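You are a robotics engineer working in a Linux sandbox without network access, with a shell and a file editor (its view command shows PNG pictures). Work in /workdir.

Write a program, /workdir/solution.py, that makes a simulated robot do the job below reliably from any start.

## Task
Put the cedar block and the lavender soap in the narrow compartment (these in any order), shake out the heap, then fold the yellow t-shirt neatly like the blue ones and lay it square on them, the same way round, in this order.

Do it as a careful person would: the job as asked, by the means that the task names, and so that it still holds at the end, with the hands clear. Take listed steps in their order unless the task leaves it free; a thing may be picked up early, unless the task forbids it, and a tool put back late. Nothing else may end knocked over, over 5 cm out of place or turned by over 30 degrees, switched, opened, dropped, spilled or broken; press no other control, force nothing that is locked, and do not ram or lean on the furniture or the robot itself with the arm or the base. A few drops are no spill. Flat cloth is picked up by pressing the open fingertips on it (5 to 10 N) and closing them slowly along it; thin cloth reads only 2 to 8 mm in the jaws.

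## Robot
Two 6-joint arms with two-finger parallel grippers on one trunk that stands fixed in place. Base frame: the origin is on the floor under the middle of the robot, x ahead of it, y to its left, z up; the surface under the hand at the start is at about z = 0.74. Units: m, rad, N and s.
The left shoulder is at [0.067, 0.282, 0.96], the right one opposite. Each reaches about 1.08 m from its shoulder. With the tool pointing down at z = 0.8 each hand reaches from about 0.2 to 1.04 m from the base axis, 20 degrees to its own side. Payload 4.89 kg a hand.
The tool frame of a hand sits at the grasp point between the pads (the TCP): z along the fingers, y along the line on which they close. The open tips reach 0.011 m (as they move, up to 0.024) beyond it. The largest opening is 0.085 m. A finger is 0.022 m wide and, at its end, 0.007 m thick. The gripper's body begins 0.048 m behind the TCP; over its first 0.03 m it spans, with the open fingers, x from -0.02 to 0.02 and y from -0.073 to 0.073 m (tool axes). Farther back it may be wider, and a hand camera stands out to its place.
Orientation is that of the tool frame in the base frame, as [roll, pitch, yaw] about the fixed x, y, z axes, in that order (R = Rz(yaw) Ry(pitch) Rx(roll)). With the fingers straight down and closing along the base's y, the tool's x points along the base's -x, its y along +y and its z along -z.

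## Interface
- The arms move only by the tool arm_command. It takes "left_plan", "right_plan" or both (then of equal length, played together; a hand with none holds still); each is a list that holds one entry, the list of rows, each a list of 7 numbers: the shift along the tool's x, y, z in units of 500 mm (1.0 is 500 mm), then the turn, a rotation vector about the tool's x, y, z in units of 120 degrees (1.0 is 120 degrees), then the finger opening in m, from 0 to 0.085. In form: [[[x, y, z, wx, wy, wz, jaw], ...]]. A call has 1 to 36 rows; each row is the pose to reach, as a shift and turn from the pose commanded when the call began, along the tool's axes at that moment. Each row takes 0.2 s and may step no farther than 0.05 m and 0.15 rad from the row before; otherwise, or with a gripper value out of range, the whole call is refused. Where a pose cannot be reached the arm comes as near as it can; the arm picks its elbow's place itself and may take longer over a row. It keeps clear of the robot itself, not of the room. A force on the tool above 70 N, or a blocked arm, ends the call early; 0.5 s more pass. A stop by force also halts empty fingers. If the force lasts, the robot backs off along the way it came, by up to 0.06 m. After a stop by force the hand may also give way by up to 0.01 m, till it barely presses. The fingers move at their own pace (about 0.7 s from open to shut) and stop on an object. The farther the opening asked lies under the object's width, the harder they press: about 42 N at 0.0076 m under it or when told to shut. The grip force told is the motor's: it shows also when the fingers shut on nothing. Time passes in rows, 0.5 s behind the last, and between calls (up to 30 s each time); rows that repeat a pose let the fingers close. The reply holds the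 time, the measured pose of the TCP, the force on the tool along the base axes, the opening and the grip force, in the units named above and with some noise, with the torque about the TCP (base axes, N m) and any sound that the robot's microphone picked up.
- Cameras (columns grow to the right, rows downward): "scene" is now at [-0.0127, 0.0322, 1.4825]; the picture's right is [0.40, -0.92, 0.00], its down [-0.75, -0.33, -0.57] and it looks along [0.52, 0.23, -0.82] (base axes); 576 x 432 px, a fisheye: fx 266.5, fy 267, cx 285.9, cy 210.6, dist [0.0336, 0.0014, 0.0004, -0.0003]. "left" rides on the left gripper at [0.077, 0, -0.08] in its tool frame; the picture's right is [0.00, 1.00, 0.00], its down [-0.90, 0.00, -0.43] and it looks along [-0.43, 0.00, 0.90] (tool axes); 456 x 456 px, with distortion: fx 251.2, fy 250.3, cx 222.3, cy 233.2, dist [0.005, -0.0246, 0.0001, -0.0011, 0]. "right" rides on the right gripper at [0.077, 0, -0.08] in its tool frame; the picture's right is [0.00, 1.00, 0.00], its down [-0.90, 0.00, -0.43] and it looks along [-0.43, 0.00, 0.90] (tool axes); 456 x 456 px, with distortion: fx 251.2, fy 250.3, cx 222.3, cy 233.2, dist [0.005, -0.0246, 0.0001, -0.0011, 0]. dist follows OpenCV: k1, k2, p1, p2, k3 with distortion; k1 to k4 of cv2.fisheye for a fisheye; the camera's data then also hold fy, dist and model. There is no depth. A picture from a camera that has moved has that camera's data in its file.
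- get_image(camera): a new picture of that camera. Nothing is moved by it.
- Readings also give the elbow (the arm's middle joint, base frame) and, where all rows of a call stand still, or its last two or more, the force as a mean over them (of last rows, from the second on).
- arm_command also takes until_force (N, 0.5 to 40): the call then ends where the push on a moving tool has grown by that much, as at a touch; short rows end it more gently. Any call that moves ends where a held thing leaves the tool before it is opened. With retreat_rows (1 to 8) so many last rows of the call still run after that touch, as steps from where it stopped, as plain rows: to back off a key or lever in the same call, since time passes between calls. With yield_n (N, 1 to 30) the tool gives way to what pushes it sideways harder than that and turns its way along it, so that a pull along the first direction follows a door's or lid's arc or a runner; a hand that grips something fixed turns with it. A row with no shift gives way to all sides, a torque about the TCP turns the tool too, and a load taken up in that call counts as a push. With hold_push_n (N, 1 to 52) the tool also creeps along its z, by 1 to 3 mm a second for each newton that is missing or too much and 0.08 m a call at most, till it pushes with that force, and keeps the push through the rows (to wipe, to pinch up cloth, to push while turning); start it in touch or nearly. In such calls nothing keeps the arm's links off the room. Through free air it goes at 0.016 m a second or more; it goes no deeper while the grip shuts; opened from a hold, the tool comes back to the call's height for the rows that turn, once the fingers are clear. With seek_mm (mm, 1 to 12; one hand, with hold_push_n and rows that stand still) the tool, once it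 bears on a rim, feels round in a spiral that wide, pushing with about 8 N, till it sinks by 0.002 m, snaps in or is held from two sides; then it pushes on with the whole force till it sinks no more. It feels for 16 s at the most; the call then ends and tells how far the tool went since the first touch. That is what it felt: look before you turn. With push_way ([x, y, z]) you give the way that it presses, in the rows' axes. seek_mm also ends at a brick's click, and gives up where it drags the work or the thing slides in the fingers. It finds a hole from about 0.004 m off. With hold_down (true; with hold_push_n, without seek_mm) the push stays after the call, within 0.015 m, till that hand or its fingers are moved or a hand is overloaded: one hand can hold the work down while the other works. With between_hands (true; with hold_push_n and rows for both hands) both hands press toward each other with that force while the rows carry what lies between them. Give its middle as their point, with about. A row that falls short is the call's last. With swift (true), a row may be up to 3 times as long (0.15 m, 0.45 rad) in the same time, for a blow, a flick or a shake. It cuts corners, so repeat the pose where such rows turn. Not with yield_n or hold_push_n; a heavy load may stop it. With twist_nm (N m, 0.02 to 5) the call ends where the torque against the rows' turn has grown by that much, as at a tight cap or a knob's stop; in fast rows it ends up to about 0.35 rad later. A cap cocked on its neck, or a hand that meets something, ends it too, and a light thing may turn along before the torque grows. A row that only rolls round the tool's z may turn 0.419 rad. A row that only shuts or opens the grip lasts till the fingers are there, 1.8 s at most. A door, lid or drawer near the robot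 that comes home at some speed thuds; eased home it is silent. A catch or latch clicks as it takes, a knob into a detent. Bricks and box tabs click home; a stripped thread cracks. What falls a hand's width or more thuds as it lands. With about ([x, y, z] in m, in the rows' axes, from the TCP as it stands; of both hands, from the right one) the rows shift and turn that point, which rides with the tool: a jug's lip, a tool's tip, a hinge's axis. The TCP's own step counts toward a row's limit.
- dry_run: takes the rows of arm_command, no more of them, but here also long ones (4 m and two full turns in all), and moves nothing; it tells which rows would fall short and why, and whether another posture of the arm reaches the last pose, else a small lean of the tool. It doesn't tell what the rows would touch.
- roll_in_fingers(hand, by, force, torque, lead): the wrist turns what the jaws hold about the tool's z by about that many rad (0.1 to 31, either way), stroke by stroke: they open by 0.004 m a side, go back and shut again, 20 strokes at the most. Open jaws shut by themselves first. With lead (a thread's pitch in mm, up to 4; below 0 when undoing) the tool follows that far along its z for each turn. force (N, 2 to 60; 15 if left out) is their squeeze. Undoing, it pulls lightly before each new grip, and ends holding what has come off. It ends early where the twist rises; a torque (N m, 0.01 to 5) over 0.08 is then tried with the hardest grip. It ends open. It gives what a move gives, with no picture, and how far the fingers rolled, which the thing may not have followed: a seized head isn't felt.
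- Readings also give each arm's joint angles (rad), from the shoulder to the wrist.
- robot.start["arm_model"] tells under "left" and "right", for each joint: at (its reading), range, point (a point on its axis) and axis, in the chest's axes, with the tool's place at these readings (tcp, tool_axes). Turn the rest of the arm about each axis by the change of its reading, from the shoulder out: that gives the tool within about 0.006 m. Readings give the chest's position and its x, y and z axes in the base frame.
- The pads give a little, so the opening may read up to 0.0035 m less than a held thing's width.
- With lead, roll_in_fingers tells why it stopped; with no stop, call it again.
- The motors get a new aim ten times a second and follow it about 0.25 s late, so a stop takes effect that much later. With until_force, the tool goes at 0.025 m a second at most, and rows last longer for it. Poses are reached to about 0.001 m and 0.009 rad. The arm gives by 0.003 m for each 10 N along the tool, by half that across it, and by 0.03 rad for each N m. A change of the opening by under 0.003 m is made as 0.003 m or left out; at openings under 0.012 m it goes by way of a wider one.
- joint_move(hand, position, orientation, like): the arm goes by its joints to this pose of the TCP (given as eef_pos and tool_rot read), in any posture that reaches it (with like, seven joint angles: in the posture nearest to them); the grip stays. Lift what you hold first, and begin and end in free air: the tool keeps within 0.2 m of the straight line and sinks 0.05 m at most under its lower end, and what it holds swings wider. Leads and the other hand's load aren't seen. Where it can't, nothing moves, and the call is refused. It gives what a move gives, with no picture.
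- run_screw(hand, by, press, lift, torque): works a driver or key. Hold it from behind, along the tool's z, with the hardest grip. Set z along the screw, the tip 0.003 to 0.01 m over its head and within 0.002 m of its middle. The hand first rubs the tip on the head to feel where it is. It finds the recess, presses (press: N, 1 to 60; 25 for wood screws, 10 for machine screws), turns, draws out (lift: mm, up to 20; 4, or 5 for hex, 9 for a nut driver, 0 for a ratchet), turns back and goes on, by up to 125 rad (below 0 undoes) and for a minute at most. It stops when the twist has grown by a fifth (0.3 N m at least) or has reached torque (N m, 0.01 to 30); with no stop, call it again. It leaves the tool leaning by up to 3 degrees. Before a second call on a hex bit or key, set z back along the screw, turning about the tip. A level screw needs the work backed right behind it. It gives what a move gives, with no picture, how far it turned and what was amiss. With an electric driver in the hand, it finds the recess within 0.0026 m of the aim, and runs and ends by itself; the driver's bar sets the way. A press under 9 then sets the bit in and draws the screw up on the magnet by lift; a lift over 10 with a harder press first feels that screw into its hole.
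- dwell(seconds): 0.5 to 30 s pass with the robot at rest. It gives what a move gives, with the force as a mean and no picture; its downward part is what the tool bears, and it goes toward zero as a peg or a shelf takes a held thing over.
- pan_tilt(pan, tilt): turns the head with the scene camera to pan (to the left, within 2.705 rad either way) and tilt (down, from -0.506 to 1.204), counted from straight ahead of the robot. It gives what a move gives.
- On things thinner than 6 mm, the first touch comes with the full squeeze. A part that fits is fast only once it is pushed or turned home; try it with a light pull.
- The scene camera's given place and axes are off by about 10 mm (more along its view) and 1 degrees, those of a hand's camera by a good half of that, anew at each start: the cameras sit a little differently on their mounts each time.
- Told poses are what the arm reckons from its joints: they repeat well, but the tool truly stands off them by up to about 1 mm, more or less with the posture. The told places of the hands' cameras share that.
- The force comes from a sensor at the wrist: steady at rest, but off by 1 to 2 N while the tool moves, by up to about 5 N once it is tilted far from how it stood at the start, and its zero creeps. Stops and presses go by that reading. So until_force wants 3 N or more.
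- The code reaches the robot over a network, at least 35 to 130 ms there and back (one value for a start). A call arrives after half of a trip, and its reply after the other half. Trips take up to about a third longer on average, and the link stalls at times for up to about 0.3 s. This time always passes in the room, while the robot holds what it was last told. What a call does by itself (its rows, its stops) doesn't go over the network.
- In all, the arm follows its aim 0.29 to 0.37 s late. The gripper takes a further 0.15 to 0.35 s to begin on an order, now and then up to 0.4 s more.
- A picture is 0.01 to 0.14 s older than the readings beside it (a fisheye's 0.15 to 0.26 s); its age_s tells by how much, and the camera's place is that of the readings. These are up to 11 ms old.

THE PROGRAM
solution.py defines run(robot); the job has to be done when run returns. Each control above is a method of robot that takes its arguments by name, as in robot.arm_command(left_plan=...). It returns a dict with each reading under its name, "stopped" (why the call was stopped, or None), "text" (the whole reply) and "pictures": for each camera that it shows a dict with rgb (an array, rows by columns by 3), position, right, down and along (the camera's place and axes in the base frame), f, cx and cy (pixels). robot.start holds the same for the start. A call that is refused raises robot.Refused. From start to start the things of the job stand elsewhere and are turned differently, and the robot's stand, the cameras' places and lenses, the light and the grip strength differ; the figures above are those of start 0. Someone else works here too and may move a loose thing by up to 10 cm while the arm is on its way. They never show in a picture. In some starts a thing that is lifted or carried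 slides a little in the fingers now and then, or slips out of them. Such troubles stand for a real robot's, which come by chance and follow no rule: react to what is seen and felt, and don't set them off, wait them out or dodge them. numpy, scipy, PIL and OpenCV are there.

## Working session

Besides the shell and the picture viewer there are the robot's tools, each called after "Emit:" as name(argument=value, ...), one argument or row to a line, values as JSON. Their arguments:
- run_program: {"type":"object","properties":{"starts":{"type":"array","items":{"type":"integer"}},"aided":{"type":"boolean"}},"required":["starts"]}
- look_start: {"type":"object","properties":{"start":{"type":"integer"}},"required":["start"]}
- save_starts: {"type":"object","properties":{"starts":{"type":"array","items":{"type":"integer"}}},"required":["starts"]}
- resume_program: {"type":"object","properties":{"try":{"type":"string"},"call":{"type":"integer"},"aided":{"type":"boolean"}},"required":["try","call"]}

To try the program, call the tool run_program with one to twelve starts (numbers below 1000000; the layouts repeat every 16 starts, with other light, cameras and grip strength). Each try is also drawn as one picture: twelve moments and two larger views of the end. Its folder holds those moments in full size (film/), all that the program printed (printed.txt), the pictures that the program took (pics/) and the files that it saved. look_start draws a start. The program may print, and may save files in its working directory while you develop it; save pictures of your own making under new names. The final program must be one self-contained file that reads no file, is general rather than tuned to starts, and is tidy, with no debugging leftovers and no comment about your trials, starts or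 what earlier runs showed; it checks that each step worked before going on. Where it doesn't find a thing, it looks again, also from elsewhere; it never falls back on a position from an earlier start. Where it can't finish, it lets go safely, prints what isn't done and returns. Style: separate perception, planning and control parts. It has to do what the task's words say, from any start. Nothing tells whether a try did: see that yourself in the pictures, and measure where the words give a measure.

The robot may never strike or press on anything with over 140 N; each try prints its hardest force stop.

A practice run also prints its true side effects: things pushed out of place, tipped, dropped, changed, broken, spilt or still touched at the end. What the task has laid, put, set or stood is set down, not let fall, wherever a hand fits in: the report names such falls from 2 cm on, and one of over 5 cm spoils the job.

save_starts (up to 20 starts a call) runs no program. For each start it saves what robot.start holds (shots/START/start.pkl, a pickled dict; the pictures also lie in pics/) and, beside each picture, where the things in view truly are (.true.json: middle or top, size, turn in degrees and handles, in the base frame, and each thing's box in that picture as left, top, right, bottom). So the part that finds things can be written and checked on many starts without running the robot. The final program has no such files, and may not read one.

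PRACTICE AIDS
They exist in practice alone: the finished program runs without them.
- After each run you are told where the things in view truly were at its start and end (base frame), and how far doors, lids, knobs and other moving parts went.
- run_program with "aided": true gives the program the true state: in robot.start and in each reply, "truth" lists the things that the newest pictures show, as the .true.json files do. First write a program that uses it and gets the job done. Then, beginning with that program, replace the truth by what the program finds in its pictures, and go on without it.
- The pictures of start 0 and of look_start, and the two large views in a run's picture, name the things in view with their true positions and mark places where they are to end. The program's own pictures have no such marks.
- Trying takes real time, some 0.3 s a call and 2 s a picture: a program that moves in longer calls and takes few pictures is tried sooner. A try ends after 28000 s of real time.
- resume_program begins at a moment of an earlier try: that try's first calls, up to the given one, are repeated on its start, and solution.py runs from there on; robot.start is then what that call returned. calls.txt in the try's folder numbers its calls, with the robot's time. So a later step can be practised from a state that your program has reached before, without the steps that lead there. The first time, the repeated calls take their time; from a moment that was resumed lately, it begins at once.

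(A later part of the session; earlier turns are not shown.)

```bash
cd /workdir/src; cat b_see.py
```

```text
# ---------------------------------------------------------------------------------------------
# Perception
# ---------------------------------------------------------------------------------------------

# Tests on a pixel's red/green and blue/green ratios, each relative to that of the table top,
# and on its brightness.
COLOURS = {
    "yellow": lambda red, blue, light: (blue < 0.395 * (1 + red)) & (red < 1.17),
    "print": lambda red, blue, light: (red > 1.22) & (blue < 1.05),
    "blue": lambda red, blue, light: (red < 0.87) & (blue > 1.14),
    "not wood": lambda red, blue, light: blue > 1.09,
    "glare": lambda red, blue, light: (blue > 1.12) & (light > 215),
    "cedar block": lambda red, blue, light: (red > np.interp(light * (blue > 0.85), (160, 205), (1.19, 1.09))) & (blue < 1.12),
    "lavender soap": lambda red, blue, light: (red * blue > 1.24) & (blue > 1.2) & (red > 0.92),
}
WOOD = np.array([1.055, 0.84])      # the table top's ratios relative to those of grey


def hue(colours):
    return (colours[..., ::2] + 1.0) / (colours[..., 1:2] + 1.0)


def camera_axes(picture):
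    return np.array([picture["right"], picture["down"], picture["along"]], float).T


def feature_rays(picture):
    """Directions in camera axes, and descriptors, of a hand camera's keypoints."""
    grey = cv2.createCLAHE(3.0, (6, 6)).apply(cv2.cvtColor(picture["rgb"], cv2.COLOR_RGB2GRAY))
    sift = cv2.SIFT_create(1500, contrastThreshold=0.015, enable_precise_upscale=True)
    keys, descriptors = sift.detectAndCompute(grey, None)
    lens = np.array([[picture["f"], 0, picture["cx"]], [0, picture["fy"], picture["cy"]], [0, 0, 1]])
    pixels = np.array([key.pt for key in keys]).reshape(-1, 1, 2)
    flat = cv2.undistortPoints(pixels, lens, np.array(picture["dist"], float)).reshape(-1, 2)
    rays = np.c_[flat, np.ones(len(flat))]
    return rays / np.linalg.norm(rays, axis=1, keepdims=True), descriptors


def calibrate(pictures):
    """The shift and turn of a hand camera on its mount that make matched rays meet."""
    features = [feature_rays(picture) for picture in pictures]
    pairs, rays = [], []
    for i, j in itertools.combinations(range(len(pictures)), 2):
        for best, second in cv2.BFMatcher().knnMatch(features[i][1], features[j][1], k=2):
            if best.distance < 0.78 * second.distance:
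                pairs.append((i, j))
                rays.append((features[i][0][best.queryIdx], features[j][0][best.trainIdx]))
    rays = np.array(rays)
    axes = np.array([camera_axes(picture) for picture in pictures])[np.array(pairs)]
    places = np.array([picture["position"] for picture in pictures])[np.array(pairs)]

    def misses(mount):
        """The angle by which the two rays of each match miss, and how far ahead they cross."""
        first, second = np.einsum("nkij,nkj->kni", axes @ turn(mount[3:]), rays)
        baseline = np.diff(places + axes @ mount[:3], axis=1)[:, 0]
        normal = np.cross(first, second)
        sine = np.linalg.norm(normal, axis=1) + 1e-9
        ranges = [np.sum(np.cross(baseline, ray) * normal, axis=1) / sine ** 2 for ray in (second, first)]
        return np.sum(baseline * normal, axis=1) / sine / (np.hypot(*ranges) + 1e-9), np.minimum(*ranges)

    mount, spread = np.zeros(6), np.array([0.004] * 3 + [0.007] * 3)
    for gate in (0.04, 0.012, 0.005):
        miss, ahead = misses(mount)
        good = (np.abs(miss) < gate) & (ahead > 0.15) & (ahead < 2)
        mount = least_squares(lambda m: np.r_[misses(m)[0][good] / 0.002, m / spread], mount,
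                              loss="soft_l1", x_scale=spread).x
    return mount


class View:
    """A picture with its camera's corrected place and the table's colour in it."""

    def __init__(self, picture, mount=np.zeros(6)):
        self.picture = picture
        self.position = picture["position"] + camera_axes(picture) @ mount[:3]
        self.axes = camera_axes(picture) @ turn(mount[3:])
        self.balance = self.table_hue()

    def table_hue(self):
        if self.picture["model"] == "fisheye":      # the table is the brighter half of what lies ahead
            ahead = self.colours(Grid(BASE, (0.4, 1.0), (-0.3, 0.5), 0.01).points(TABLE)).reshape(-1, 3)
            guess = np.median(hue(ahead[ahead[:, 1] >= np.median(ahead[:, 1])]), axis=0)
        else:                                       # the grey gripper is the darkest part of the lowest rows
            lowest = self.picture["rgb"][-60:].reshape(-1, 3)
            guess = hue(lowest[lowest[:, 1] <= np.percentile(lowest[:, 1], 30)].mean(axis=0)) * WOOD
        pixels = self.picture["rgb"][::2, ::2].reshape(-1, 3)
        wood = np.all(np.abs(hue(pixels) - guess) < 0.06, axis=1) & (pixels[:, 1] > 120) & (pixels[:, 0] < 253)
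        return np.median(hue(pixels[wood]), axis=0) if wood.sum() > 500 else guess

    def project(self, points):
        x, y, z = np.moveaxis((points - self.position) @ self.axes, -1, 0)
        k = self.picture["dist"]
        if self.picture["model"] == "fisheye":
            radius = np.hypot(x, y) + 1e-12
            angle = np.arctan2(radius, z)
            scale = angle * np.polyval([k[3], k[2], k[1], k[0], 1], angle ** 2) / radius
            u, v = x * scale, y * scale
        else:
            x, y = x / np.maximum(z, 1e-4), y / np.maximum(z, 1e-4)
            square = np.minimum(x * x + y * y, 2.5)
            scale = np.polyval([k[4], k[1], k[0], 1], square)
            u = x * scale + 2 * k[2] * x * y + k[3] * (square + 2 * x * x)
            v = y * scale + 2 * k[3] * x * y + k[2] * (square + 2 * y * y)
        return self.picture["f"] * u + self.picture["cx"], self.picture["fy"] * v + self.picture["cy"]

    def colours(self, points):
        """The colours seen at a grid of points; black outside the picture."""
        columns, rows = (np.clip(pixel, -9, 9999).astype(np.float32) for pixel in self.project(points))
        seen = cv2.remap(self.picture["rgb"], columns, rows, cv2.INTER_LINEAR)
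        return cv2.GaussianBlur(seen.astype(float), (0, 0), 0.8)

    def shows(self, colour, points):
        seen = self.colours(points)
        red, blue = np.moveaxis(hue(seen) / self.balance, -1, 0)
        return COLOURS[colour](red, blue, seen[..., 1]) & (seen[..., 1] > 55)

    def behind_fingers(self, points):
        """Whether a hand's open fingers may hide these points from its camera."""
        x, y, z = np.moveaxis((points - self.position) @ self.axes, -1, 0)
        return (np.abs(x) > 0.25 * z) & (y > 0.16 * z + 0.7 * np.maximum(np.abs(x) - 0.55 * z, 0))


class Grid:
    """A level raster, to see a part of the table as from straight above."""

    def __init__(self, frame, xs, ys, pitch=0.002):
        self.x, self.y = np.meshgrid(np.arange(*xs, pitch), np.arange(*ys, pitch))
        self.frame, self.pitch = frame, pitch

    def points(self, z):
        return self.frame.at(self.x, self.y, z)

    def mask(self, views, colour, heights):
        """The cells that have this colour in all of the views and at all of the heights."""
        return np.all([view.shows(colour, self.points(z)) for view in views for z in heights], axis=0)

    def blobs(self, mask, thinnest=0.006):
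        """The mask's patches with their holes filled, largest first."""
        brush = np.ones((round(thinnest / self.pitch) | 1,) * 2, np.uint8)
        mask = cv2.morphologyEx(mask.astype(np.uint8), cv2.MORPH_OPEN, brush)
        contours = cv2.findContours(mask, cv2.RETR_EXTERNAL, cv2.CHAIN_APPROX_NONE)[0]
        flat = self.points(TABLE)
        return [Blob(flat[cv2.drawContours(np.zeros_like(mask), [contour], 0, 1, -1) > 0],
                     flat[contour[:, 0, 1], contour[:, 0, 0]], self.pitch)
                for contour in sorted(contours, key=cv2.contourArea, reverse=True)[:12]]


class Blob:
    """A patch of one colour: its cells and its outline, in the base frame."""

    def __init__(self, cells, outline, pitch):
        self.cells, self.outline, self.pitch = cells, outline, pitch
        self.area = len(cells) * pitch ** 2
        self.middle = cells.mean(axis=0)

    def box(self):
        """The smallest rectangle round it, x along its length."""
        centre, size, degrees = cv2.minAreaRect(self.outline[:, :2].astype(np.float32))
        angle = np.radians(degrees + 90 * (size[1] > size[0]))
        return Frame(centre, angle, np.sort(size)[::-1] + self.pitch / 2)

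    def hull(self):
        """Indices of the outline's convex corners, in the outline's order."""
        return np.sort(cv2.convexHull(self.outline[:, :2].astype(np.float32), returnPoints=False)[:, 0])

    def distance(self, points):
        """Distance from the outline."""
        return np.linalg.norm(np.asarray(points)[..., None, :2] - self.outline[:, :2], axis=-1).min(axis=-1)


class Scene(namedtuple("Scene", "pile tray compartment edge")):
    """The frames of the things that stay where they are."""

    def floor_at(self, point):
        if self.pile.distance(point) < 0:
            return PILE_TOP
        return TRAY_FLOOR if self.tray.distance(point) < 0 else TABLE


def convex_patches(mask, sure):
    """The mask's small patches that have a fair share of sure cells, filled out to their convex hulls."""
    filled = np.zeros(mask.shape, bool)
    solid = cv2.morphologyEx(mask.astype(np.uint8), cv2.MORPH_OPEN, np.ones((3, 3)))
    for contour in cv2.findContours(solid, cv2.RETR_EXTERNAL, cv2.CHAIN_APPROX_SIMPLE)[0]:
        if 12 < max(cv2.boundingRect(contour)[2:]) < 100:
            patch = cv2.fillConvexPoly(np.zeros_like(solid), cv2.convexHull(contour), 1) > 0
            filled |= patch & (sure[patch].mean() > 0.1)
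    return filled


def find_roughly(view):
    """Middles of the yellow heap and of the blue pile beside it, from the head camera."""
    grid = Grid(BASE, (0.2, 1.15), (-0.6, 0.6), 0.004)
    heaps = [blob for blob in grid.blobs(grid.mask([view], "yellow", [TRAY_RIM]), 0.03) if blob.area > 0.012]
    piles = [blob for blob in grid.blobs(grid.mask([view], "blue", [PILE_TOP]), 0.03) if 0.025 < blob.area < 0.08]
    if not heaps or not piles:
        return None
    return heaps[0].middle, min(piles, key=lambda blob: np.linalg.norm(blob.middle - heaps[0].middle)).middle


def find_pile(view, near):
    """The top shirt of the blue pile, y toward its collar."""
    grid = Grid(Frame(near, 0.0), (-0.25, 0.25), (-0.25, 0.25), 0.001)
    boxes = [blob.box() for blob in grid.blobs(grid.mask([view], "blue", [PILE_TOP - 0.004]), 0.011)]
    if not boxes or not (0.15 < boxes[0].size[1] and boxes[0].size[0] < 0.28):
        return None
    pile = Frame(boxes[0].origin, boxes[0].angle - np.pi / 2, boxes[0].size[::-1])
    top = Grid(pile, (-0.05, 0.05), (0.022 - pile.size[1] / 2, pile.size[1] / 2 - 0.022))
    shade = np.log(view.colours(top.points(PILE_TOP))[..., 1] + 1)
    seams = (shade - cv2.GaussianBlur(shade, (0, 0), 3)) ** 2
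    collar_ahead = seams[top.y > 0.04].mean() > seams[top.y < -0.04].mean()
    return pile if collar_ahead else pile.shifted(0, 0, np.pi)


def find_tray(view, pile):
    """The tray's outer rectangle, y from the narrow compartment to the wide one, and the narrow one."""
    grid = Grid(pile, (-0.25, 0.25), (-0.28, 0.28), 0.001)
    mask = grid.mask([view], "not wood", [TRAY_FLOOR]) & ~view.behind_fingers(grid.points(TRAY_FLOOR))
    floors = grid.blobs(mask, 0.011)
    wide = [blob for blob in floors if blob.area > 0.04 and pile.distance(blob.middle) < 0]
    narrow = [blob for blob in floors if 0.2 < blob.box().size[0] < 0.3 and 0.03 < blob.box().size[1] < 0.08]
    if not wide or not narrow:
        return None
    floor = Blob(wide[0].cells, np.vstack([wide[0].outline, narrow[0].outline]), grid.pitch).box()
    if abs(floor.size[1] - narrow[0].box().size[0]) > 0.012 or floor.size[0] > 0.36:
        return None
    angle = floor.angle + np.pi * ((wide[0].middle - narrow[0].middle) @ floor.ex < 0) - np.pi / 2
    tray = Frame(floor.origin, angle, floor.size[::-1] + 2 * TRAY_WALL)
    # The divider hides a strip of the narrow floor; its top edge shows where that floor ends.
    seen_to = np.percentile(tray.local(narrow[0].outline)[:, 1], 80)
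    eye = tray.local(view.position)[1]
    ends = seen_to + max(eye - seen_to, 0) * (TRAY_RIM - TRAY_FLOOR) / (view.position[2] - TRAY_FLOOR)
    begins = -floor.size[0] / 2
    return tray, Frame(tray.at(0, (begins + ends) / 2), angle, (floor.size[1], ends - begins))


def find_table_edge(view, tray):
    """Axes on the table's near edge: x along it, zero at the tray's middle, and y into the table."""
    grid = Grid(tray, (-0.62, -0.16), (-0.36, -0.13))
    green = view.colours(grid.points(TABLE))[..., 1]
    rise = np.clip(green[2:] - green[:-2], 0, 20) * (cv2.erode(green, np.ones((9, 9)))[1:-1] > 80)
    xs, columns = grid.x[0], np.arange(green.shape[1])

    def strength(line):
        rows = np.round((np.polyval(line, xs) - grid.y[1, 0]) / grid.pitch).astype(int)
        return rise[np.clip(rows, 0, len(rise) - 1), columns].mean()

    line = max(itertools.product(np.arange(-0.14, 0.14, 0.005), np.arange(-0.3, -0.15, 0.002)), key=strength)
    return tray.shifted(0, line[1], np.arctan(line[0])) if strength(line) > 5 else None


def find_block(view, name, scene, near, reach):
    """The footprint of a block within reach of a point: what its top and its foot have in common."""
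    grid = Grid(Frame(near, 0.0), (-reach, reach), (-reach, reach), 0.001)
    along, inward = np.moveaxis(scene.edge.local(grid.points(TABLE)), -1, 0)
    footprint = (inward > 0.004) & (along < scene.tray.size[0] / 2)
    on_wood = scene.tray.distance(grid.points(TABLE)) > 0
    for z in scene.floor_at(near) + np.array([0.003, BLOCK_HEIGHT - 0.002]):
        coloured = grid.mask([view], name, [z])
        shining = grid.mask([view], "glare", [z]) & on_wood & (name == "lavender soap")
        footprint &= convex_patches(coloured | shining, coloured)
    for blob in grid.blobs(footprint, 0.008):
        box = blob.box()
        if 0.043 < box.size[0] < 0.066 and 0.016 < box.size[1] < 0.048 and blob.area > 0.65 * box.size.prod():
            return box
    return None


def find_shirt(views, scene):
    """The yellow shirt on the table. Several views from different sides trim off what stands high."""
    grid = Grid(scene.edge, (-0.74, -0.1), (-0.04, 0.6))
    mask = grid.mask(views, "yellow", [TABLE + 0.005]) & (scene.tray.distance(grid.points(TABLE)) > 0.006)
    blobs = grid.blobs(mask)
    return blobs[0] if blobs and blobs[0].area > 0.012 else None


def find_packet(view, pile):
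    """The yellow shirt on the pile."""
    grid = Grid(pile, (-0.2, 0.2), (-0.22, 0.22))
    blobs = grid.blobs(grid.mask([view], "yellow", [PILE_TOP + 0.012]), 0.014)
    return blobs[0] if blobs and blobs[0].area > 0.012 else None


def print_showing(view, shirt):
    """Whether the print on the shirt's front can be seen."""
    grid = Grid(Frame(shirt.middle, 0.0), (-0.25, 0.25), (-0.25, 0.25))
    spots = grid.blobs(grid.mask([view], "print", [TABLE + 0.005]), 0.01)
    return any(np.linalg.norm(shirt.cells - spot.middle, axis=1).min() < 0.004 for spot in spots if spot.area < 0.004)


def heap_ends(heap, passed_over=0):
    """A point on each of two ends that stick out far from each other, the left one first."""
    pairs = []
    for pair in sorted(itertools.combinations(heap.outline[heap.hull()], 2), key=lambda pair: -math.dist(*pair)):
        if all(max(min(math.dist(tip, end) for end in other) for tip in pair) > 0.08 for other in pairs):
            pairs.append(pair)
    tips = pairs[passed_over % min(len(pairs), 4)]
    ends = []
    for tip, other in (tips, tips[::-1]):
        depth, aside = Frame(tip, heading_of(other - tip)).local(heap.cells).T
        ends.append(heap.cells[(np.abs(depth - 0.018) < 0.002) & (np.abs(aside) < 0.04)].mean(axis=0))
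    return sorted(ends, key=lambda point: -point[1])


class Outline:
    """A shirt that lies with its collar end toward the tray, in its own axes: x from the hem, y across."""

    def __init__(self, blob, edge):
        self.blob = blob
        self.place(edge)
        for _ in range(3):      # the hem and the sides next to it stand at right angles
            points = self.frame.local(blob.outline) @ [1, 1j]
            chords = (np.roll(points, 4) - np.roll(points, -4))[points.real < 0.12]
            self.place(self.frame.shifted(0, 0, np.angle(np.sum(chords ** 4)) / 4))
        self.neck = self.find_neck()

    def place(self, frame):
        """Takes these axes, moved along their x to the hem."""
        x, y = frame.local(self.blob.cells).T
        lanes = np.linspace(*np.percentile(y[x < x.min() + 0.15], [15, 85]), 15)
        hem = np.median([x[np.abs(y - lane) < 0.003].min(initial=1.0) for lane in lanes])
        self.frame, self.x, self.y = frame.shifted(hem, 0), x - hem, y
        self.length = self.x.max()

    def centre_on_neck(self, unfolded):
        """Lays the x axis through the middles of neck and hem, the latter reckoned from the unfolded sides."""
        hem = self.frame.at(0, np.mean([self.flank(side) - side * HALF_BODY for side in unfolded]))
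        self.place(Frame(hem, self.frame.angle if self.neck is None else heading_of(self.neck - hem)))
        return self

    def centre_on_sides(self):
        """Lays the x axis midway between the two sides."""
        stations = np.linspace(0.04, self.length - 0.06, 20)
        slope, offset = np.polyfit(stations, [(self.side(x, -1) + self.side(x, 1)) / 2 for x in stations], 1)
        self.place(self.frame.shifted(0, offset, np.arctan(slope)))
        return self

    def side(self, x, side):
        """The y of the near (-1) or far (1) edge."""
        band = side * self.y[np.abs(self.x - x) < 0.004]
        if not len(band):
            raise Trouble("the shirt is shorter than it should be")
        return side * band.max()

    def flank(self, side):
        """The y of a side next to the hem."""
        return np.median([self.side(x, side) for x in np.linspace(0.04, 0.1, 7)])

    def lane(self, y, beyond=0.0):
        """The x of the cells at this y."""
        cells = self.x[(np.abs(self.y - y) < 0.003) & (self.x > beyond)]
        if not len(cells):
            raise Trouble("a part of the shirt does not show")
        return cells

    def top(self, y):
        """The x of the upper edge, at the lower side of a finger's width."""
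        return min(self.lane(y + aside).max() for aside in (-0.006, 0, 0.006))

    def width(self, x):
        return self.side(x, 1) - self.side(x, -1)

    def axis(self):
        return (self.flank(-1) + self.flank(1)) / 2

    def shoulder(self, side):
        """How far up a shoulder reaches."""
        return self.top(self.axis() + side * 0.11)

    def shows_hem(self):
        """Whether the end away from the tray is straight, square to the sides and as wide as the hem."""
        if self.length < 0.18 or not 0.2 < self.width(0.08) < 0.345:
            return False
        hem = [self.lane(self.flank(-1) + y, -1.0).min() for y in np.linspace(0.05, 0.19, 7)]
        near = [self.side(x, -1) - self.flank(-1) for x in (0.05, 0.07, 0.09)]
        return np.abs(hem).max() < 0.025 and np.abs(near).max() < 0.012

    def find_neck(self):
        """The point between the two tips of the neckline, if they show at the outline's end."""
        corners = self.blob.outline[self.blob.hull()]
        for first, second in zip(corners, np.roll(corners, -1, axis=0)):
            middle, chord = (first + second) / 2, second - first
            if (0.075 < abs(chord @ self.frame.ey) < 0.14 and abs(chord @ self.frame.ex) < 0.04
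                    and self.frame.local(middle)[0] > self.length - 0.025
                    and np.linalg.norm(self.blob.outline - middle, axis=1).min() > 0.006):
                return middle
        return None


def shoulder_width(shirt, frame, side):
    """From the neckline's tip to the fold beside it, in a shirt that lies roughly along these axes."""
    x, y = (frame.local(shirt.cells) * [1, side]).T
    tip = np.argmax(np.where((y > -0.014) & (y < 0.085), x, -np.inf))
    edge = [y[np.abs(x - x[tip] + down) < 0.003].max(initial=y[tip]) for down in (0.05, 0.06, 0.07)]
    return np.median(edge) - y[tip]
```

```bash
cd /workdir/src; cat c_plan.py
```

```text
# ---------------------------------------------------------------------------------------------
# Planning: the arms
# ---------------------------------------------------------------------------------------------

# An aim places a hand by the point where its shut fingertips meet; None keeps a value as it is.
# A leg of a move maps hands to their aims.
Aim = namedtuple("Aim", "tip axes opening", defaults=(None, None, None))

TIP = 0.024             # from the TCP to the shut fingertips
OPEN = 0.085
CAMERA = np.array([0.077, 0.0, -0.08 - TIP])    # from the fingertips, in tool axes
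ARM_BASE = {"left": np.array([0.06, 0.42, 0.96]), "right": np.array([0.06, -0.42, 0.96])}
SIDE = {"left": 1, "right": -1}
UPPER_ARM, FOREARM = 0.425, 0.392
ELBOW = 0.08            # radius, with a margin
STRETCH = 0.811         # the most that the two are asked to span
ROLL = 2.85             # the most that the last joint is asked to turn


def tool(heading, tilt=0.0):
    """Fingers down and closing across the heading, the camera behind; tilt swings the tips ahead."""
    return turn(heading * UP) @ turn([0.0, -tilt, 0.0]) @ np.diag([-1.0, 1.0, -1.0])


def leaned(axes, toward, angle):
    """The axes with the gripper's body leaned toward a level direction."""
    return turn(unit(np.cross(UP, toward)) * angle) @ axes


def outward(hand, point):
    return unit(at_height(point - ARM_BASE[hand], 0.0))


PARKED = {hand: Aim(np.array([0.45, 0.5 * SIDE[hand], 0.98]), tool(0.0)) for hand in HANDS}


def arm_posture(hand, tip, axes):
    """The heading of the arm's plane, and the three wrist joints from the hand backward."""
    last = tip - (TIP + 0.242) * axes[:, 2]
    offset = last - ARM_BASE[hand]
    swing = heading_of(offset) + SIDE[hand] * np.arcsin(min(1.0, 0.134 / np.hypot(*offset[:2])))
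    normal = level(swing + np.pi / 2)
    middle = last - 0.1 * unit(np.cross(axes[:, 2], normal))
    return swing, (last, middle, middle + SIDE[hand] * 0.134 * normal)


def stretch(hand, tip, axes):
    return np.linalg.norm(arm_posture(hand, tip, axes)[1][2] - ARM_BASE[hand])


def within_reach(hand, tip, axes, limit=STRETCH, most=1.2):
    """The axes leaned back toward the arm's base as little as it takes to reach the point."""
    options = (leaned(axes, -outward(hand, tip), angle) for angle in np.arange(0, most, 0.008))
    shortest = (np.inf, axes)
    for option in options:
        needed = stretch(hand, tip, option)
        if needed <= limit:
            return option
        shortest = min(shortest, (needed, option), key=lambda entry: entry[0])
    return shortest[1]


def farthest(hand, start, end, axes):
    """The point nearest to the end of a line that the hand reaches with a moderate lean."""
    for share in np.arange(1, 0, -0.02):
        tip = start + share * (end - start)
        if stretch(hand, tip, within_reach(hand, tip, axes, 0.805, 0.95)) <= 0.805:
            return tip
    return start


def lean_and_heading(hand, aim):
    """Splits an aim's axes into a lean and a heading that does not wind the last joint past its stop."""
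    pivot = np.cross(aim.axes[:, 2], UP)
    lean = pivot * np.arccos(np.clip(-aim.axes[2, 2], -1, 1)) / max(np.linalg.norm(pivot), 1e-9)
    swing = arm_posture(hand, aim.tip, aim.axes)[0]
    return lean, swing + wrap(heading_of(-(turn(-lean) @ aim.axes)[:, 0]) - swing)


def blend(hand, start, end, share):
    (lean, heading), (end_lean, end_heading) = (lean_and_heading(hand, aim) for aim in (start, end))
    axes = turn(lean + share * (end_lean - lean)) @ tool(heading + share * (end_heading - heading))
    return Aim(start.tip + share * (end.tip - start.tip), axes, start.opening + share * (end.opening - start.opening))


def elbow(hand, wrist):
    span = np.clip(np.linalg.norm(wrist - ARM_BASE[hand]), 0.1, STRETCH)
    along = unit(wrist - ARM_BASE[hand])
    ahead = (span ** 2 + UPPER_ARM ** 2 - FOREARM ** 2) / (2 * span)
    return ARM_BASE[hand] + ahead * along + np.sqrt(UPPER_ARM ** 2 - ahead ** 2) * unit(UP - along[2] * along)


def spheres(hand, aim):
    """Centres and radii of balls that cover the fingers, gripper, camera, wrist, forearm and elbow."""
    jaw = aim.opening / 2
    local = [(0, side * y, z, radius) for side in (-1, 1)
             for y, z, radius in ((jaw + 0.008, -0.045, 0.015), (0.027 + 0.4 * jaw, -0.09, 0.03))]
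    local += [(0, 0, z, 0.043) for z in (-0.13, -0.175, -0.22)] + [(*CAMERA - 0.008 * UP, 0.032)]
    local = np.array(local)
    last, middle, first = arm_posture(hand, aim.tip, aim.axes)[1]
    bend = elbow(hand, first)
    arm = [last, (last + middle) / 2, middle, (middle + first) / 2, *np.linspace(first, bend, 7),
           bend + (middle - first) / 2, bend + middle - first]
    radii = np.r_[local[:, 3], [0.046] * 3, [0.06] * 2, [0.05] * 6, [ELBOW] * 2]
    return np.vstack([aim.tip + local[:, :3] @ aim.axes.T, arm]), radii


def room_between(left, right):
    """The least gap between two sets of balls."""
    return (np.linalg.norm(left[0][:, None] - right[0], axis=2) - left[1][:, None] - right[1]).min()


def steps_between(start, end, step, most_turn):
    """Rows from one pair of aims to another, in steps no longer than these."""
    count = max(max(np.linalg.norm(end[hand].tip - start[hand].tip) / step,
                    angle_between(end[hand].axes, start[hand].axes) / most_turn) for hand in HANDS)
    shares = np.linspace(0, 1, int(count - 1e-6) + 2)[1:]
    return [{hand: blend(hand, start[hand], end[hand], share) for hand in HANDS} for share in shares]


def rows_through(start, legs, step, swift=False):
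    """For both hands, the rows of aims that pass through the legs in step, leaned into reach."""
    step, most_turn = np.array([step, 0.13]) * (3 if swift else 1)
    rows, asked = [start], start
    for leg in legs:
        goal = {hand: Aim(*(old if new is None else new for old, new in zip(asked[hand], leg.get(hand, Aim()))))
                for hand in HANDS}
        for row in steps_between(asked, goal, step, most_turn):
            row = {hand: aim._replace(axes=within_reach(hand, aim.tip, aim.axes)) for hand, aim in row.items()}
            rows += steps_between(rows[-1], row, 1.01 * step, 1.08 * most_turn)
        asked = goal
    return rows[1:]


def hands_clear(rows, margin=0.0):
    return all(room_between(*(spheres(hand, row[hand]) for hand in HANDS)) > margin for row in rows)


def viewpoint(point, height, twist=0.0, back=0.0):
    """The left hand's aim that shows a point of the table from as nearly above as it can."""
    away = outward("left", point)
    for distance in np.arange(back, 0.6, 0.01):
        axes = leaned(tool(heading_of(away) + twist, -0.275), -away, np.arctan2(distance, height))
        tip = at_height(point, TABLE + height) - away * distance - axes @ CAMERA
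        if stretch("left", tip, axes) < 0.8:
            break
    return Aim(tip, axes, OPEN)


def over_table(point, axes, opening, height):
    """The aim that holds the lower edge of the open fingertips so high over a point."""
    low_side = axes[:, 0] * -np.sign(axes[2, 0])
    shortfall = 0.013 * (opening / OPEN) ** 2
    tip = at_height(point, TABLE + height) + shortfall * axes[:, 2]
    tip -= 0.011 * low_side * (0.6 * min(1.0, abs(low_side[2]) / 0.2) * (1 - UP) + UP)
    return Aim(tip, axes, opening)


# A pinch closes across its heading; flipped, with the camera ahead, it costs flip_cost.
Pinch = namedtuple("Pinch", "point heading opening flip_cost", defaults=(0.5,))


def pinch_options(hand, pinch, tray):
    """Ways to hold the hand for a pinch with both fingertips level, best first."""
    options = []
    for flip, twist, tilt in itertools.product((0, 1), np.arange(-0.8, 0.81, 0.1), np.arange(-0.8, 0.81, 0.05)):
        heading = pinch.heading + twist + flip * np.pi
        aim = over_table(pinch.point, tool(heading, tilt), pinch.opening, 0.01)
        roll = wrap(heading - arm_posture(hand, aim.tip, aim.axes)[0])
        if stretch(hand, aim.tip, aim.axes) > 0.803 or abs(roll) > ROLL - 0.3:
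            continue
        centres, radii = spheres(hand, aim._replace(tip=aim.tip - 0.01 * UP))
        floor = np.where(tray.distance(centres) < radii, TRAY_RIM, TABLE)
        if np.all(centres[:, 2] - radii > floor + 0.003):
            cost = (twist / 0.3) ** 2 + (tilt / 0.35) ** 2 + flip * pinch.flip_cost
            options.append((cost, aim, (centres, radii)))
    return sorted(options, key=lambda option: option[0])[:150]


def hovering(grips):
    """Aims above two grips, a little farther apart."""
    apart = unit(at_height(grips["left"].tip - grips["right"].tip, 0.0))
    return {hand: aim._replace(tip=aim.tip + 0.03 * SIDE[hand] * apart + 0.11 * UP) for hand, aim in grips.items()}


def pinch_aims(pinches, tray):
    """Aims just over the cloth for two pinches, such that the hands keep clear of each other."""
    pairs = itertools.product(*(pinch_options(hand, pinches[hand], tray) for hand in HANDS))
    for left, right in sorted(pairs, key=lambda pair: pair[0][0] + pair[1][0]):
        grips = {"left": left[1], "right": right[1]}
        if room_between(left[2], right[2]) > 0.02 and hands_clear([hovering(grips)], 0.01):
            return grips
    raise Trouble("the hands cannot reach both places on the shirt")


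def untwisted(hand, held, heading):
    """Upright axes with this heading or its opposite, whichever is nearer to those of a held aim."""
    own = lean_and_heading(hand, held)[1]
    return tool(own + wrap(heading - own, np.pi))


def shifted(aims, offset):
    return {hand: aim._replace(tip=aim.tip + offset) for hand, aim in aims.items()}


# ---------------------------------------------------------------------------------------------
# Planning: the blocks
# ---------------------------------------------------------------------------------------------

CARRY_HEIGHT = TRAY_RIM + 0.011     # of a carried block's foot
Grip = namedtuple("Grip", "room aim width offset twist")


def in_compartment(block, scene):
    return scene.compartment.distance(block.corners()).max() < 0.004


def leaves_room(block, scene):
    """Whether a block lies far enough toward an end of the compartment for another to go in."""
    return abs(scene.compartment.local(block.origin)[0]) > 0.035


def room_at(points, block, scene, others):
    """How far points of the table are from the walls and things round a block."""
    if scene.compartment.distance(block.origin) < 0:
        walls = -scene.compartment.distance(points)
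    elif scene.tray.distance(block.origin) < 0:
        walls = -scene.tray.distance(points) - TRAY_WALL
    else:
        walls = scene.tray.distance(points)
    return np.min([walls] + [other.distance(points) for other in others], axis=0)


def block_grip(block, scene, others, lengthwise):
    """The grip on a block's ends, or else on its sides, that leaves the fingers most room."""
    jaws = block if lengthwise else block.shifted(0, 0, np.pi / 2)
    width = block.size[0 if lengthwise else 1]
    opening = width + 0.014
    across, along = np.meshgrid(np.linspace(-0.012, 0.012, 5), opening / 2 + np.linspace(0, 0.013, 4))
    grips = []
    for ahead, aside in itertools.product((0, -0.003, 0.003), (0, -0.004, 0.004) if lengthwise else (0, -0.01, 0.01)):
        fingers = jaws.at(ahead + np.stack([along, -along]), aside + np.stack([across, across]))
        room = room_at(fingers, block, scene, others).min()
        heading = scene.tray.angle + np.pi / 2 + wrap(jaws.angle - scene.tray.angle, np.pi)
        aim = Aim(jaws.at(ahead, aside, scene.floor_at(block.origin) + 0.001), tool(heading), opening)
        grip = Grip(room, aim, width, -aside * jaws.ey, np.pi / 2 if lengthwise else np.pi)
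        grips.append((min(room, 0.008) - 0.2 * (abs(ahead) + abs(aside)), grip))
    return max(grips, key=lambda entry: entry[0])[1]


def free_spot(block, scene, others):
    """The nearest place on the table where a block can be gripped any way round."""
    spots = Grid(scene.edge, (-0.42, -0.19), (0.06, 0.16), 0.01).points(TABLE).reshape(-1, 3)
    room = np.min([thing.distance(spots) for thing in [scene.tray, *others]], axis=0)
    spot = spots[np.argmax(10 * np.minimum(room, 0.065) - np.linalg.norm(spots - block.at(), axis=1))]
    return Frame(spot, scene.tray.angle, block.size)


def slots(scene, blocks):
    """The places at the two ends of the narrow compartment, the one farther from other blocks first."""
    inside = [block for block in blocks if scene.compartment.distance(block.origin) < 0]
    ends = [Frame(scene.compartment.at(x), scene.tray.angle) for x in (0.055, -0.055)]
    return sorted(ends, key=lambda end: -min((block.distance(end.origin) for block in inside), default=0))


def carry_block(grip, tip, place, scene):
    """Legs that bring the held block over its place, entering the tray along the narrow compartment."""
    axes = tool(place.angle + grip.twist)
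    start = at_height(tip, max(CARRY_HEIGHT, tip[2] + 0.011))
    over = at_height(place.origin - axes @ grip.aim.axes.T @ grip.offset, start[2])
    legs = [Aim(start)]
    if scene.tray.distance(start) > 0 > scene.tray.distance(over):
        gate = np.clip(scene.compartment.local(start)[0], -0.2, -0.17)
        legs.append(Aim(scene.compartment.at(gate, 0, CARRY_HEIGHT), axes))
    return [{"left": aim} for aim in legs + [Aim(over, axes)]]


# ---------------------------------------------------------------------------------------------
# Planning: the shirt
# ---------------------------------------------------------------------------------------------

LAID = TABLE + 0.011    # height of the fingertips when they let go of cloth on the table
SLEEVE_SPAN = 0.43      # between the hands that hold the shirt by its sleeves
SIDE_SPAN = 0.3         # between the hands that hold it by hem and sleeve: a little slack
SIDE_END = 0.328
SIDE_DROP = 0.13        # of the sleeve below the hem while the shirt is shaken by its side
SIDE_RISE = 0.055       # of the sleeve above the hem while it is laid down
SIDE_LEAD = 0.1
UNTWIST = 2.4
SWERVE = 0.03
FLAT = 0.405
FOLD_AT = (0.078, 0.104)    # where the sides are turned, from the axis: at the hem and at the shoulders
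SHOULDER = 0.038        # from the neckline's tip to the fold beside it
SLEEVE_OPENING = 0.04
SLEEVE_DEPTH = 0.018
FLAP_ROLL = 0.6
FLAP_SWEEP = 0.03
CORNER_OPENING = 0.044
CORNER_DEPTH = 0.032
LAY_ROLL = 0.6
LAY_DRAG = 0.133


def shake(aims, height, strokes=3):
    """Swift legs that toss what hangs from the hands."""
    return [shifted(aims, height * UP), aims] * strokes + [aims] * 2


def next_move(outline, front_showing, done):
    """What brings the shirt nearer to lying open, smooth and face down, after these moves; None once it does."""
    last = done[-1] if done else "failed"
    if outline.blob.area < 0.07 or (last in ("ends", "failed") and not outline.shows_hem()):
        return "ends"
    if last in ("ends", "failed", "turn"):
        return "side"
    if front_showing:
        return "turn"
    pulls = len(list(itertools.takewhile(lambda move: move == "pull", done[::-1])))
    reach = min(outline.length, outline.shoulder(-1) + 0.04, outline.shoulder(1) + 0.04)
    if outline.neck is not None and outline.width(0.12) > 0.27 and reach > FLAT - 0.008 * pulls - 0.001 * len(done):
        return None
    return "pull" if outline.length > 0.33 and pulls < 2 else "side"


def end_pinches(heap, passed_over):
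    left, right = heap_ends(heap, passed_over)
    inward = heading_of(right - left)
    return {"left": Pinch(left, inward + 0.35, 0.034, 9), "right": Pinch(right, inward + np.pi + 0.1, 0.036, 9)}


def hang_by_ends(held):
    """The leg that holds up two ends of the heap in front of the robot."""
    apart = min(math.dist(held["left"].tip, held["right"].tip) + 0.04, 0.3)
    return {hand: Aim(np.array([0.72, y, 1.1]), untwisted(hand, held[hand], -SIDE[hand]), 0.0)
            for hand, y in zip(HANDS, (0.29, 0.29 - apart))}


def lay_from_ends(hanging, span, tray):
    """Legs that carry the hanging shirt out over the table and draw it down flat toward the tray."""
    height, axes = TABLE + 0.3, {hand: hanging[hand].axes for hand in HANDS}
    left = farthest("left", tray.at(-0.28, -0.19, height), tray.at(-0.61, -0.05, height), axes["left"])
    for angle in np.arange(0.0, 1.3, 0.02):
        right = left + span * level(tray.angle + np.pi / 2 - angle)
        if stretch("right", right, within_reach("right", right, axes["right"], 0.805, 0.95)) <= 0.805:
            break
    out = {hand: Aim(tip, within_reach(hand, tip, axes[hand], 0.805, 0.95), 0.0)
           for hand, tip in zip(HANDS, (left, right))}
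    home = {hand: Aim(tray.at(-0.28, -0.18, LAID) + along * level(tray.angle + 1.336), axes[hand], 0.0)
            for hand, along in zip(HANDS, (0, span))}
    legs = [shifted(out, 0.04 * UP), shifted(out, 0.02 * UP), out, out]
    for share in np.linspace(0, 1, 13)[1:]:
        z = LAID + (height - LAID) * (1 - share) ** 1.3
        swerve = SWERVE * np.sin(np.pi * share ** 2.5) * tray.ey     # ends by drawing the near sleeve clear of the body
        legs.append({hand: Aim(at_height(blend(hand, out[hand], home[hand], share ** 1.3).tip + swerve, z),
                               blend(hand, out[hand], home[hand], share).axes) for hand in HANDS})
    return legs


def hem_pinch(outline, side):
    """A pinch on one side as near to the hem as that side lies straight."""
    flank = outline.flank(side)
    x = next(x for x in np.arange(0.03, 0.1, 0.005) if side * (flank - outline.side(x - 0.008, side)) < 0.012)
    return Pinch(outline.frame.at(x, outline.side(x, side) - side * 0.012), outline.frame.angle + np.pi, 0.04, 9)


class SideHold:
    """The shirt held up by its near side, the left hand at the hem and the right one on the sleeve's top edge.

    While the collar part lies folded back over the body, that edge is turned toward the hem,
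    and the right hand turns it back.
    """

    X = -0.555                  # of the left hand, along the table's edge
    HEIGHT = TABLE + 0.3        # at which the far side touches the table

    def __init__(self, outline, edge):
        self.edge = edge
        folded = outline.top(outline.flank(-1) + 0.12) < 0.315
        y = max(outline.flank(-1) - 0.035, outline.y[outline.x > 0.12].min() + 0.012)
        lane = outline.lane(y, 0.12)
        x = min(lane.min() + 0.013, lane.mean()) if folded else max(lane.max() - 0.013, lane.mean())
        self.pinches = {"left": hem_pinch(outline, -1),
                        "right": Pinch(outline.frame.at(x, y), outline.frame.angle + np.pi, 0.032, 9)}
        self.axes = {"left": tool(edge.angle + np.pi - 0.58), "right": tool(edge.angle + np.pi - 0.18 - UNTWIST * folded)}
        line = (edge.at(self.X, y, self.HEIGHT) for y in (0.03, 0.41))
        self.out = edge.local(farthest("left", *line, self.axes["left"]))[1]

    def hang(self):
        """The leg that holds the side up slack, the hem higher so that the collar part falls open."""
        tips = {"left": self.edge.at(-0.48, 0.02, 1.16 + SIDE_DROP * 0.85), "right": self.edge.at(-0.26, 0.02, 1.16)}
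        return {hand: Aim(tips[hand], within_reach(hand, tips[hand] + 0.1 * UP, self.axes[hand], 0.805), 0.0)
                for hand in HANDS}

    def leg(self, span, y, z, rise=0.0, lead=0.0):
        run = np.sqrt(span ** 2 - rise ** 2 - lead ** 2)
        return {"left": Aim(self.edge.at(self.X, y, z), self.axes["left"]),
                "right": Aim(self.edge.at(self.X + run, y + lead, z + rise), self.axes["right"])}

    def lay(self, span):
        """Legs that carry the shirt out over the table and draw it down flat toward the near edge."""
        home = max(0.04, self.out - 0.33)
        # The far sleeve hangs lowest: it must be on its way toward the edge when it meets the table.
        legs = [self.leg(span, 0.1, self.HEIGHT + 0.14, SIDE_RISE)]
        legs += [self.leg(span, self.out, self.HEIGHT + 0.12 * share, SIDE_RISE, SIDE_LEAD * share)
                 for share in (1, 1, 1, 0.75, 0.5, 0.25)]
        return legs + [self.leg(span, home + (self.out - home) * aloft, LAID + (self.HEIGHT - LAID) * aloft,
                                SIDE_RISE * aloft, (0.04 - home) * (1 - aloft)) for aloft in np.linspace(1, 0, 11)]

    def lay_turned(self, span):
        """Legs that draw the shirt down away from the near edge, which brings its other face on top."""
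        path = [(0.04, 0.44)] * 4 + [(0.09, 0.35), (0.16, 0.27), (self.out - 0.03, 0.1), (self.out, 0.03)]
        return [self.leg(span, y, TABLE + height, SIDE_RISE * height / 0.44) for y, height in path]


def pull_pinches(outline):
    """Pinches on the hem and on the shoulder that lags behind, and the way to pull that shoulder."""
    frame, axis = outline.frame, outline.axis()
    side = 1 if outline.shoulder(1) < outline.shoulder(-1) + 0.01 else -1
    lanes = axis + side * np.arange(-0.04, 0.116, 0.004)
    tops = np.array([outline.lane(y).max() for y in lanes])
    hidden = np.cumsum(np.r_[np.zeros(3), tops[:-3] - tops[3:] > 0.018]) > 0      # past a step, the edge is a fold's
    y = lanes[np.argmax(np.where(hidden, -1, tops + 0.6 * side * (lanes - axis)))] - side * 0.006
    hem = axis + side * 0.06
    pinches = {"left": Pinch(frame.at(outline.lane(hem, -1.0).min() + 0.014, hem), frame.angle + np.pi, 0.034),
               "right": Pinch(frame.at(outline.lane(y).max() - 0.018, y), frame.angle + np.pi, 0.034, 9)}
    return pinches, level(frame.angle - 0.25 * side)


def set_cloth_down(aims, holding, scene):
    """Legs that lower cloth to the table. What hangs high is drawn out toward the side of the hand that has it."""
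    held = np.mean([aims[hand].tip for hand in holding], axis=0)
    down = (TABLE + 0.025 - min(aim.tip[2] for aim in aims.values())) * UP
    if held[2] < TABLE + 0.2 and scene.tray.distance(held) > 0.05:
        return [shifted(aims, down)]
    toward = sum(SIDE[hand] for hand in holding) * 0.14 * level(scene.edge.angle - 2.0)
    over = scene.edge.at(-0.32, 0.24, held[2]) - held
    return [shifted(aims, over - toward), shifted(aims, over + toward + down)]


def fold_at(x):
    return np.interp(x, (0, 0.41), FOLD_AT)


def flap_pinches(outline, side):
    """Pinches on one side's hem and sleeve, and where in the cloth (along, across) they will hold it."""
    out = side * outline.y
    sleeve = out[(out > HALF_BODY + 0.005) & (outline.x > 0.22)]
    sleeve_y = max(0.15, np.percentile(sleeve, 97) - SLEEVE_DEPTH if len(sleeve) > 30 else 0)
    sleeve_x = np.median(outline.lane(side * sleeve_y, 0.22)) + 0.008
    pinches = {"left": hem_pinch(outline, side)._replace(flip_cost=0.5),
               "right": Pinch(outline.frame.at(sleeve_x, side * sleeve_y), outline.frame.angle + np.pi, SLEEVE_OPENING)}
    hem_x = outline.frame.local(pinches["left"].point)[0]
    return pinches, {"left": (hem_x, HALF_BODY - 0.012), "right": (sleeve_x, sleeve_y)}


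def fold_line_on_edge(outline, edge):
    """The shirt's axes once it is drawn near, so that its far side comes within reach."""
    x = min(np.clip(-0.595, *(edge.local(outline.frame.origin)[0] + np.array([0, 0.04]))), -0.165 - outline.length)
    return edge.shifted(x, 0.008 + FOLD_AT[1])


def fold_flap(grips, places, frame, side):
    """Legs that bring one held side to its place in these axes, and legs that then turn it over."""
    inward = -side * frame.ey
    held = {hand: (x, y - abs(grips[hand].axes[:, 1] @ inward) * grips[hand].opening / 2)
            for hand, (x, y) in places.items()}
    draw = [{hand: Aim(frame.at(x, side * y, TABLE + 0.018)) for hand, (x, y) in held.items()}]
    over = []
    for share in np.linspace(0, 1, 9)[1:]:
        leg = {}
        for hand, (x, y) in held.items():
            radius = y - fold_at(x)
            y = fold_at(x) + (radius - 0.008 * share) * np.cos(share * np.pi)
            z = TABLE + 0.016 + 0.008 * share * (hand == "right") + 0.75 * radius * np.sin(share * np.pi)
            rolled = grips[hand]._replace(axes=leaned(untwisted(hand, grips[hand], frame.angle), inward, FLAP_ROLL))
            leg[hand] = Aim(frame.at(x, side * y, z), blend(hand, grips[hand], rolled, share).axes)
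        over.append(leg)
    return draw, over


def facing(hand, across, roll=0.0):
    """Axes for holding the shoulders: cameras outward, bodies a little apart and rolled toward the back."""
    upright = tool(across + np.pi * (hand == "right"))
    return leaned(leaned(upright, -SIDE[hand] * level(across), 0.1), level(across + np.pi / 2), roll)


class Strip:
    """The shirt with both sides folded in, and the way to fold it in two onto the pile.

    The hands take it by its upper corners and let it hang. They draw its lower half over the pile
    from the far end to the near one, and turn the upper half back, which brings the front on top.
    """

    def __init__(self, outline):
        self.frame = outline.frame
        self.across = outline.frame.angle + np.pi / 2
        lanes = [outline.side(outline.length - 0.06, side) - side * 0.014 for side in (-1, 1)]
        self.held = {hand: (outline.top(y) - CORNER_DEPTH, y) for hand, y in zip(HANDS, lanes)}
        self.hanging = np.mean([x for x, _ in self.held.values()])
        self.grips = {hand: over_table(self.frame.at(x + CORNER_OPENING / 2, y), facing(hand, self.across), CORNER_OPENING, 0.009)
                      for hand, (x, y) in self.held.items()}

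    def hold(self, middle, across, upright=1.0, roll=0.0):
        """The leg that holds the corners square about a point, the cloth hanging (1) or lying (0)."""
        along = unit(upright * UP + (1 - upright) * level(across + np.pi / 2))
        return {hand: Aim(middle + 1.02 * y * level(across) + (x - self.hanging) * along, facing(hand, across, roll))
                for hand, (x, y) in self.held.items()}

    def hang(self, pile):
        height = PILE_TOP + self.hanging + 0.07
        lifted, over = self.frame.at(self.hanging - 0.05, 0, height), pile.at(0, pile.size[1] / 2, height)
        legs = [shifted({hand: grip._replace(opening=None) for hand, grip in self.grips.items()}, 0.03 * UP),
                self.hold(at_height(lifted, 1.0), self.across)]
        legs += [self.hold(lifted + share * (over - lifted), self.across + share * wrap(pile.angle - self.across))
                 for share in np.linspace(0, 1, 15)]
        return legs + legs[-1:] * 5

    def lay_lower_half(self, pile):
        half = pile.size[1] / 2
        path = np.linspace((half, self.hanging + 0.07), (0.38 - self.hanging - half - LAY_DRAG, 0.19), 17)
        return [self.hold(pile.at(0, y, PILE_TOP + height), pile.angle) for y, height in path]

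    def lay_upper_half(self, pile):
        path = [(-0.47, 0.2), (-0.26, 0.203), (-0.05, 0.202), (0.155, 0.194), (0.335, 0.181), (0.515, 0.161),
                (0.67, 0.137), (0.8, 0.108), (0.9, 0.079), (0.97, 0.05), (1.0, 0.024)]
        half, end = pile.size[1] / 2, 2 * pile.size[1] / 2 + 0.002 - CORNER_DEPTH
        return [self.hold(pile.at(0, share * end - half, PILE_TOP + height), pile.angle, 1 - max(share, 0), LAY_ROLL * max(share, 0))
                for share, height in path]
```

```bash
cd /workdir/src; cat d_ctl.py
```

```text
# ---------------------------------------------------------------------------------------------
# Control
# ---------------------------------------------------------------------------------------------

class Arms:
    """Moves the hands, and tells by Trouble when a move did not go as asked."""

    def __init__(self, robot):
        self.robot = robot
        self.state = dict(robot.start)
        self.opening = {hand: min(OPEN, self.gap(hand)) for hand in HANDS}

    def gap(self, hand):
        return self.state[hand + "_finger_gap"]

    def holds(self, hand):
        return self.state[hand + "_finger_force"] > 5 and self.gap(hand) > 0.001

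    def aims(self):
        """Where the hands are now."""
        aims = {}
        for hand in HANDS:
            axes = Rotation.from_euler("xyz", self.state[hand + "_tool_rot"]).as_matrix()
            aims[hand] = Aim(self.state[hand + "_eef_pos"] + TIP * axes[:, 2], axes, self.opening[hand])
        return aims

    def picture(self, camera):
        reply = self.robot.get_image(camera=camera)
        self.state.update(reply)
        return reply["pictures"][camera]

    def turn_head(self, pan, tilt):
        self.state.update(self.robot.pan_tilt(pan=pan, tilt=tilt))

    @staticmethod
    def command(now, aim):
        shift = (aim.tip - TIP * aim.axes[:, 2]) - (now.tip - TIP * now.axes[:, 2])
        twist = Rotation.from_matrix(now.axes.T @ aim.axes).as_rotvec()
        return [*map(float, shift @ now.axes / 0.5), *map(float, twist / np.radians(120)),
                float(np.clip(aim.opening, 0, OPEN))]

    def play(self, rows, hands, **options):
        """Sends rows to the robot; returns why it stopped early, or None."""
        for first in range(0, len(rows), 36):
            now, part = self.aims(), rows[first:first + 36]
            plans = {hand + "_plan": [[self.command(now[hand], row[hand]) for row in part]] for hand in hands}
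            try:
                self.state.update(self.robot.arm_command(**plans, **options))
            except self.robot.Refused as refusal:
                raise Trouble(f"a move was refused ({refusal})")
            self.opening.update({hand: part[-1][hand].opening for hand in hands})
            if self.state["stopped"]:
                return self.state["stopped"]
        return None

    def move(self, *legs, step=0.044, swift=False):
        rows = rows_through(self.aims(), legs, step, swift)
        if not hands_clear(rows):
            raise Trouble("the hands would meet")
        hands = [hand for hand in HANDS if any(hand in leg for leg in legs)]
        stopped = self.play(rows, hands, **({"swift": True} if swift else {}))
        if stopped:
            raise Trouble(stopped)
        if any(np.linalg.norm(self.aims()[hand].tip - rows[-1][hand].tip) > 0.025 for hand in hands):
            raise Trouble("a hand did not get to its place")

    def travel(self, goals):
        """Moves empty hands through free air, one after the other if they would meet."""
        alone = [{hand: aim} for hand, aim in goals.items()]
        for legs in ([goals], alone, alone[::-1]):
            if hands_clear(rows_through(self.aims(), legs, 0.044)):
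                return self.move(*legs)
        return self.move(PARKED, goals)

    def sink(self, hand, height, force=6):
        """Lowers a hand until it touches; returns how far above the height it came to rest."""
        now = self.aims()
        rows = rows_through(now, [{hand: Aim(at_height(now[hand].tip, height))}], 0.004)
        stopped = self.play(rows, [hand], until_force=force)
        if stopped and "left the tool" in stopped:
            raise Trouble(stopped)
        return self.aims()[hand].tip[2] - height

    def set_jaws(self, openings):
        self.move({hand: Aim(opening=opening) for hand, opening in openings.items()})

    def pinch(self, grips):
        """Presses both hands' open fingertips on the cloth and closes them along it."""
        self.travel(hovering(grips))
        self.move(shifted(grips, 0.05 * UP), grips)
        stopped = self.play([self.aims()] * 5, HANDS, hold_push_n=7)
        stopped = stopped or self.play([{hand: aim._replace(opening=0.0) for hand, aim in self.aims().items()}],
                                       HANDS, hold_push_n=7)
        if stopped:
            raise Trouble(stopped)
        self.check_hold()

    def check_hold(self):
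        for hand in HANDS:
            if self.gap(hand) < 0.0012:
                raise Trouble(f"the {hand} hand holds no cloth")

    def carry(self, legs, **options):
        self.move(*legs, **options)
        self.check_hold()

    def draw(self, hand, way):
        """Moves one hand along a way, but no farther than the cloth gives; returns whether it pulled."""
        now = self.aims()
        stopped = self.play(rows_through(now, [{hand: Aim(now[hand].tip + way)}], 0.005), [hand], until_force=3)
        if stopped and "left the tool" in stopped:
            raise Trouble(stopped)
        self.check_hold()
        return bool(stopped)

    def spread(self, span):
        """Moves the right hand so far from the left, or until the cloth is nearly taut; returns their distance."""
        def between():
            return self.aims()["right"].tip - self.aims()["left"].tip
        if self.draw("right", span * unit(between()) - between()):
            self.move({"right": Aim(self.aims()["right"].tip - 0.025 * unit(between()))})
        return np.linalg.norm(between())

    def release(self, opening, away, hands=HANDS):
        """Opens hands and draws them off the cloth, first along it and then upward."""
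        self.move({hand: Aim(self.aims()[hand].tip + 0.004 * UP, None, opening) for hand in hands})
        now = {hand: self.aims()[hand] for hand in hands}
        self.move(shifted(now, away), shifted(now, away + 0.08 * UP))

    def let_go(self, scene):
        """Sets down whatever the hands still hold and raises them."""
        holding = [hand for hand in HANDS if self.holds(hand)]
        cloth = [hand for hand in holding if self.gap(hand) < 0.015]
        if cloth:
            self.play(rows_through(self.aims(), set_cloth_down(self.aims(), cloth, scene), 0.04), HANDS)
        for hand in set(holding) - set(cloth):
            self.sink(hand, TABLE)
        now = {hand: aim._replace(opening=min(OPEN, max(self.gap(hand) + 0.012, 0.04)))
               for hand, aim in self.aims().items()}
        raised = {hand: aim._replace(tip=at_height(aim.tip, max(aim.tip[2], 0.92))) for hand, aim in now.items()}
        for leg in (now, raised):
            self.play(rows_through(self.aims(), [leg], 0.04), HANDS)
```

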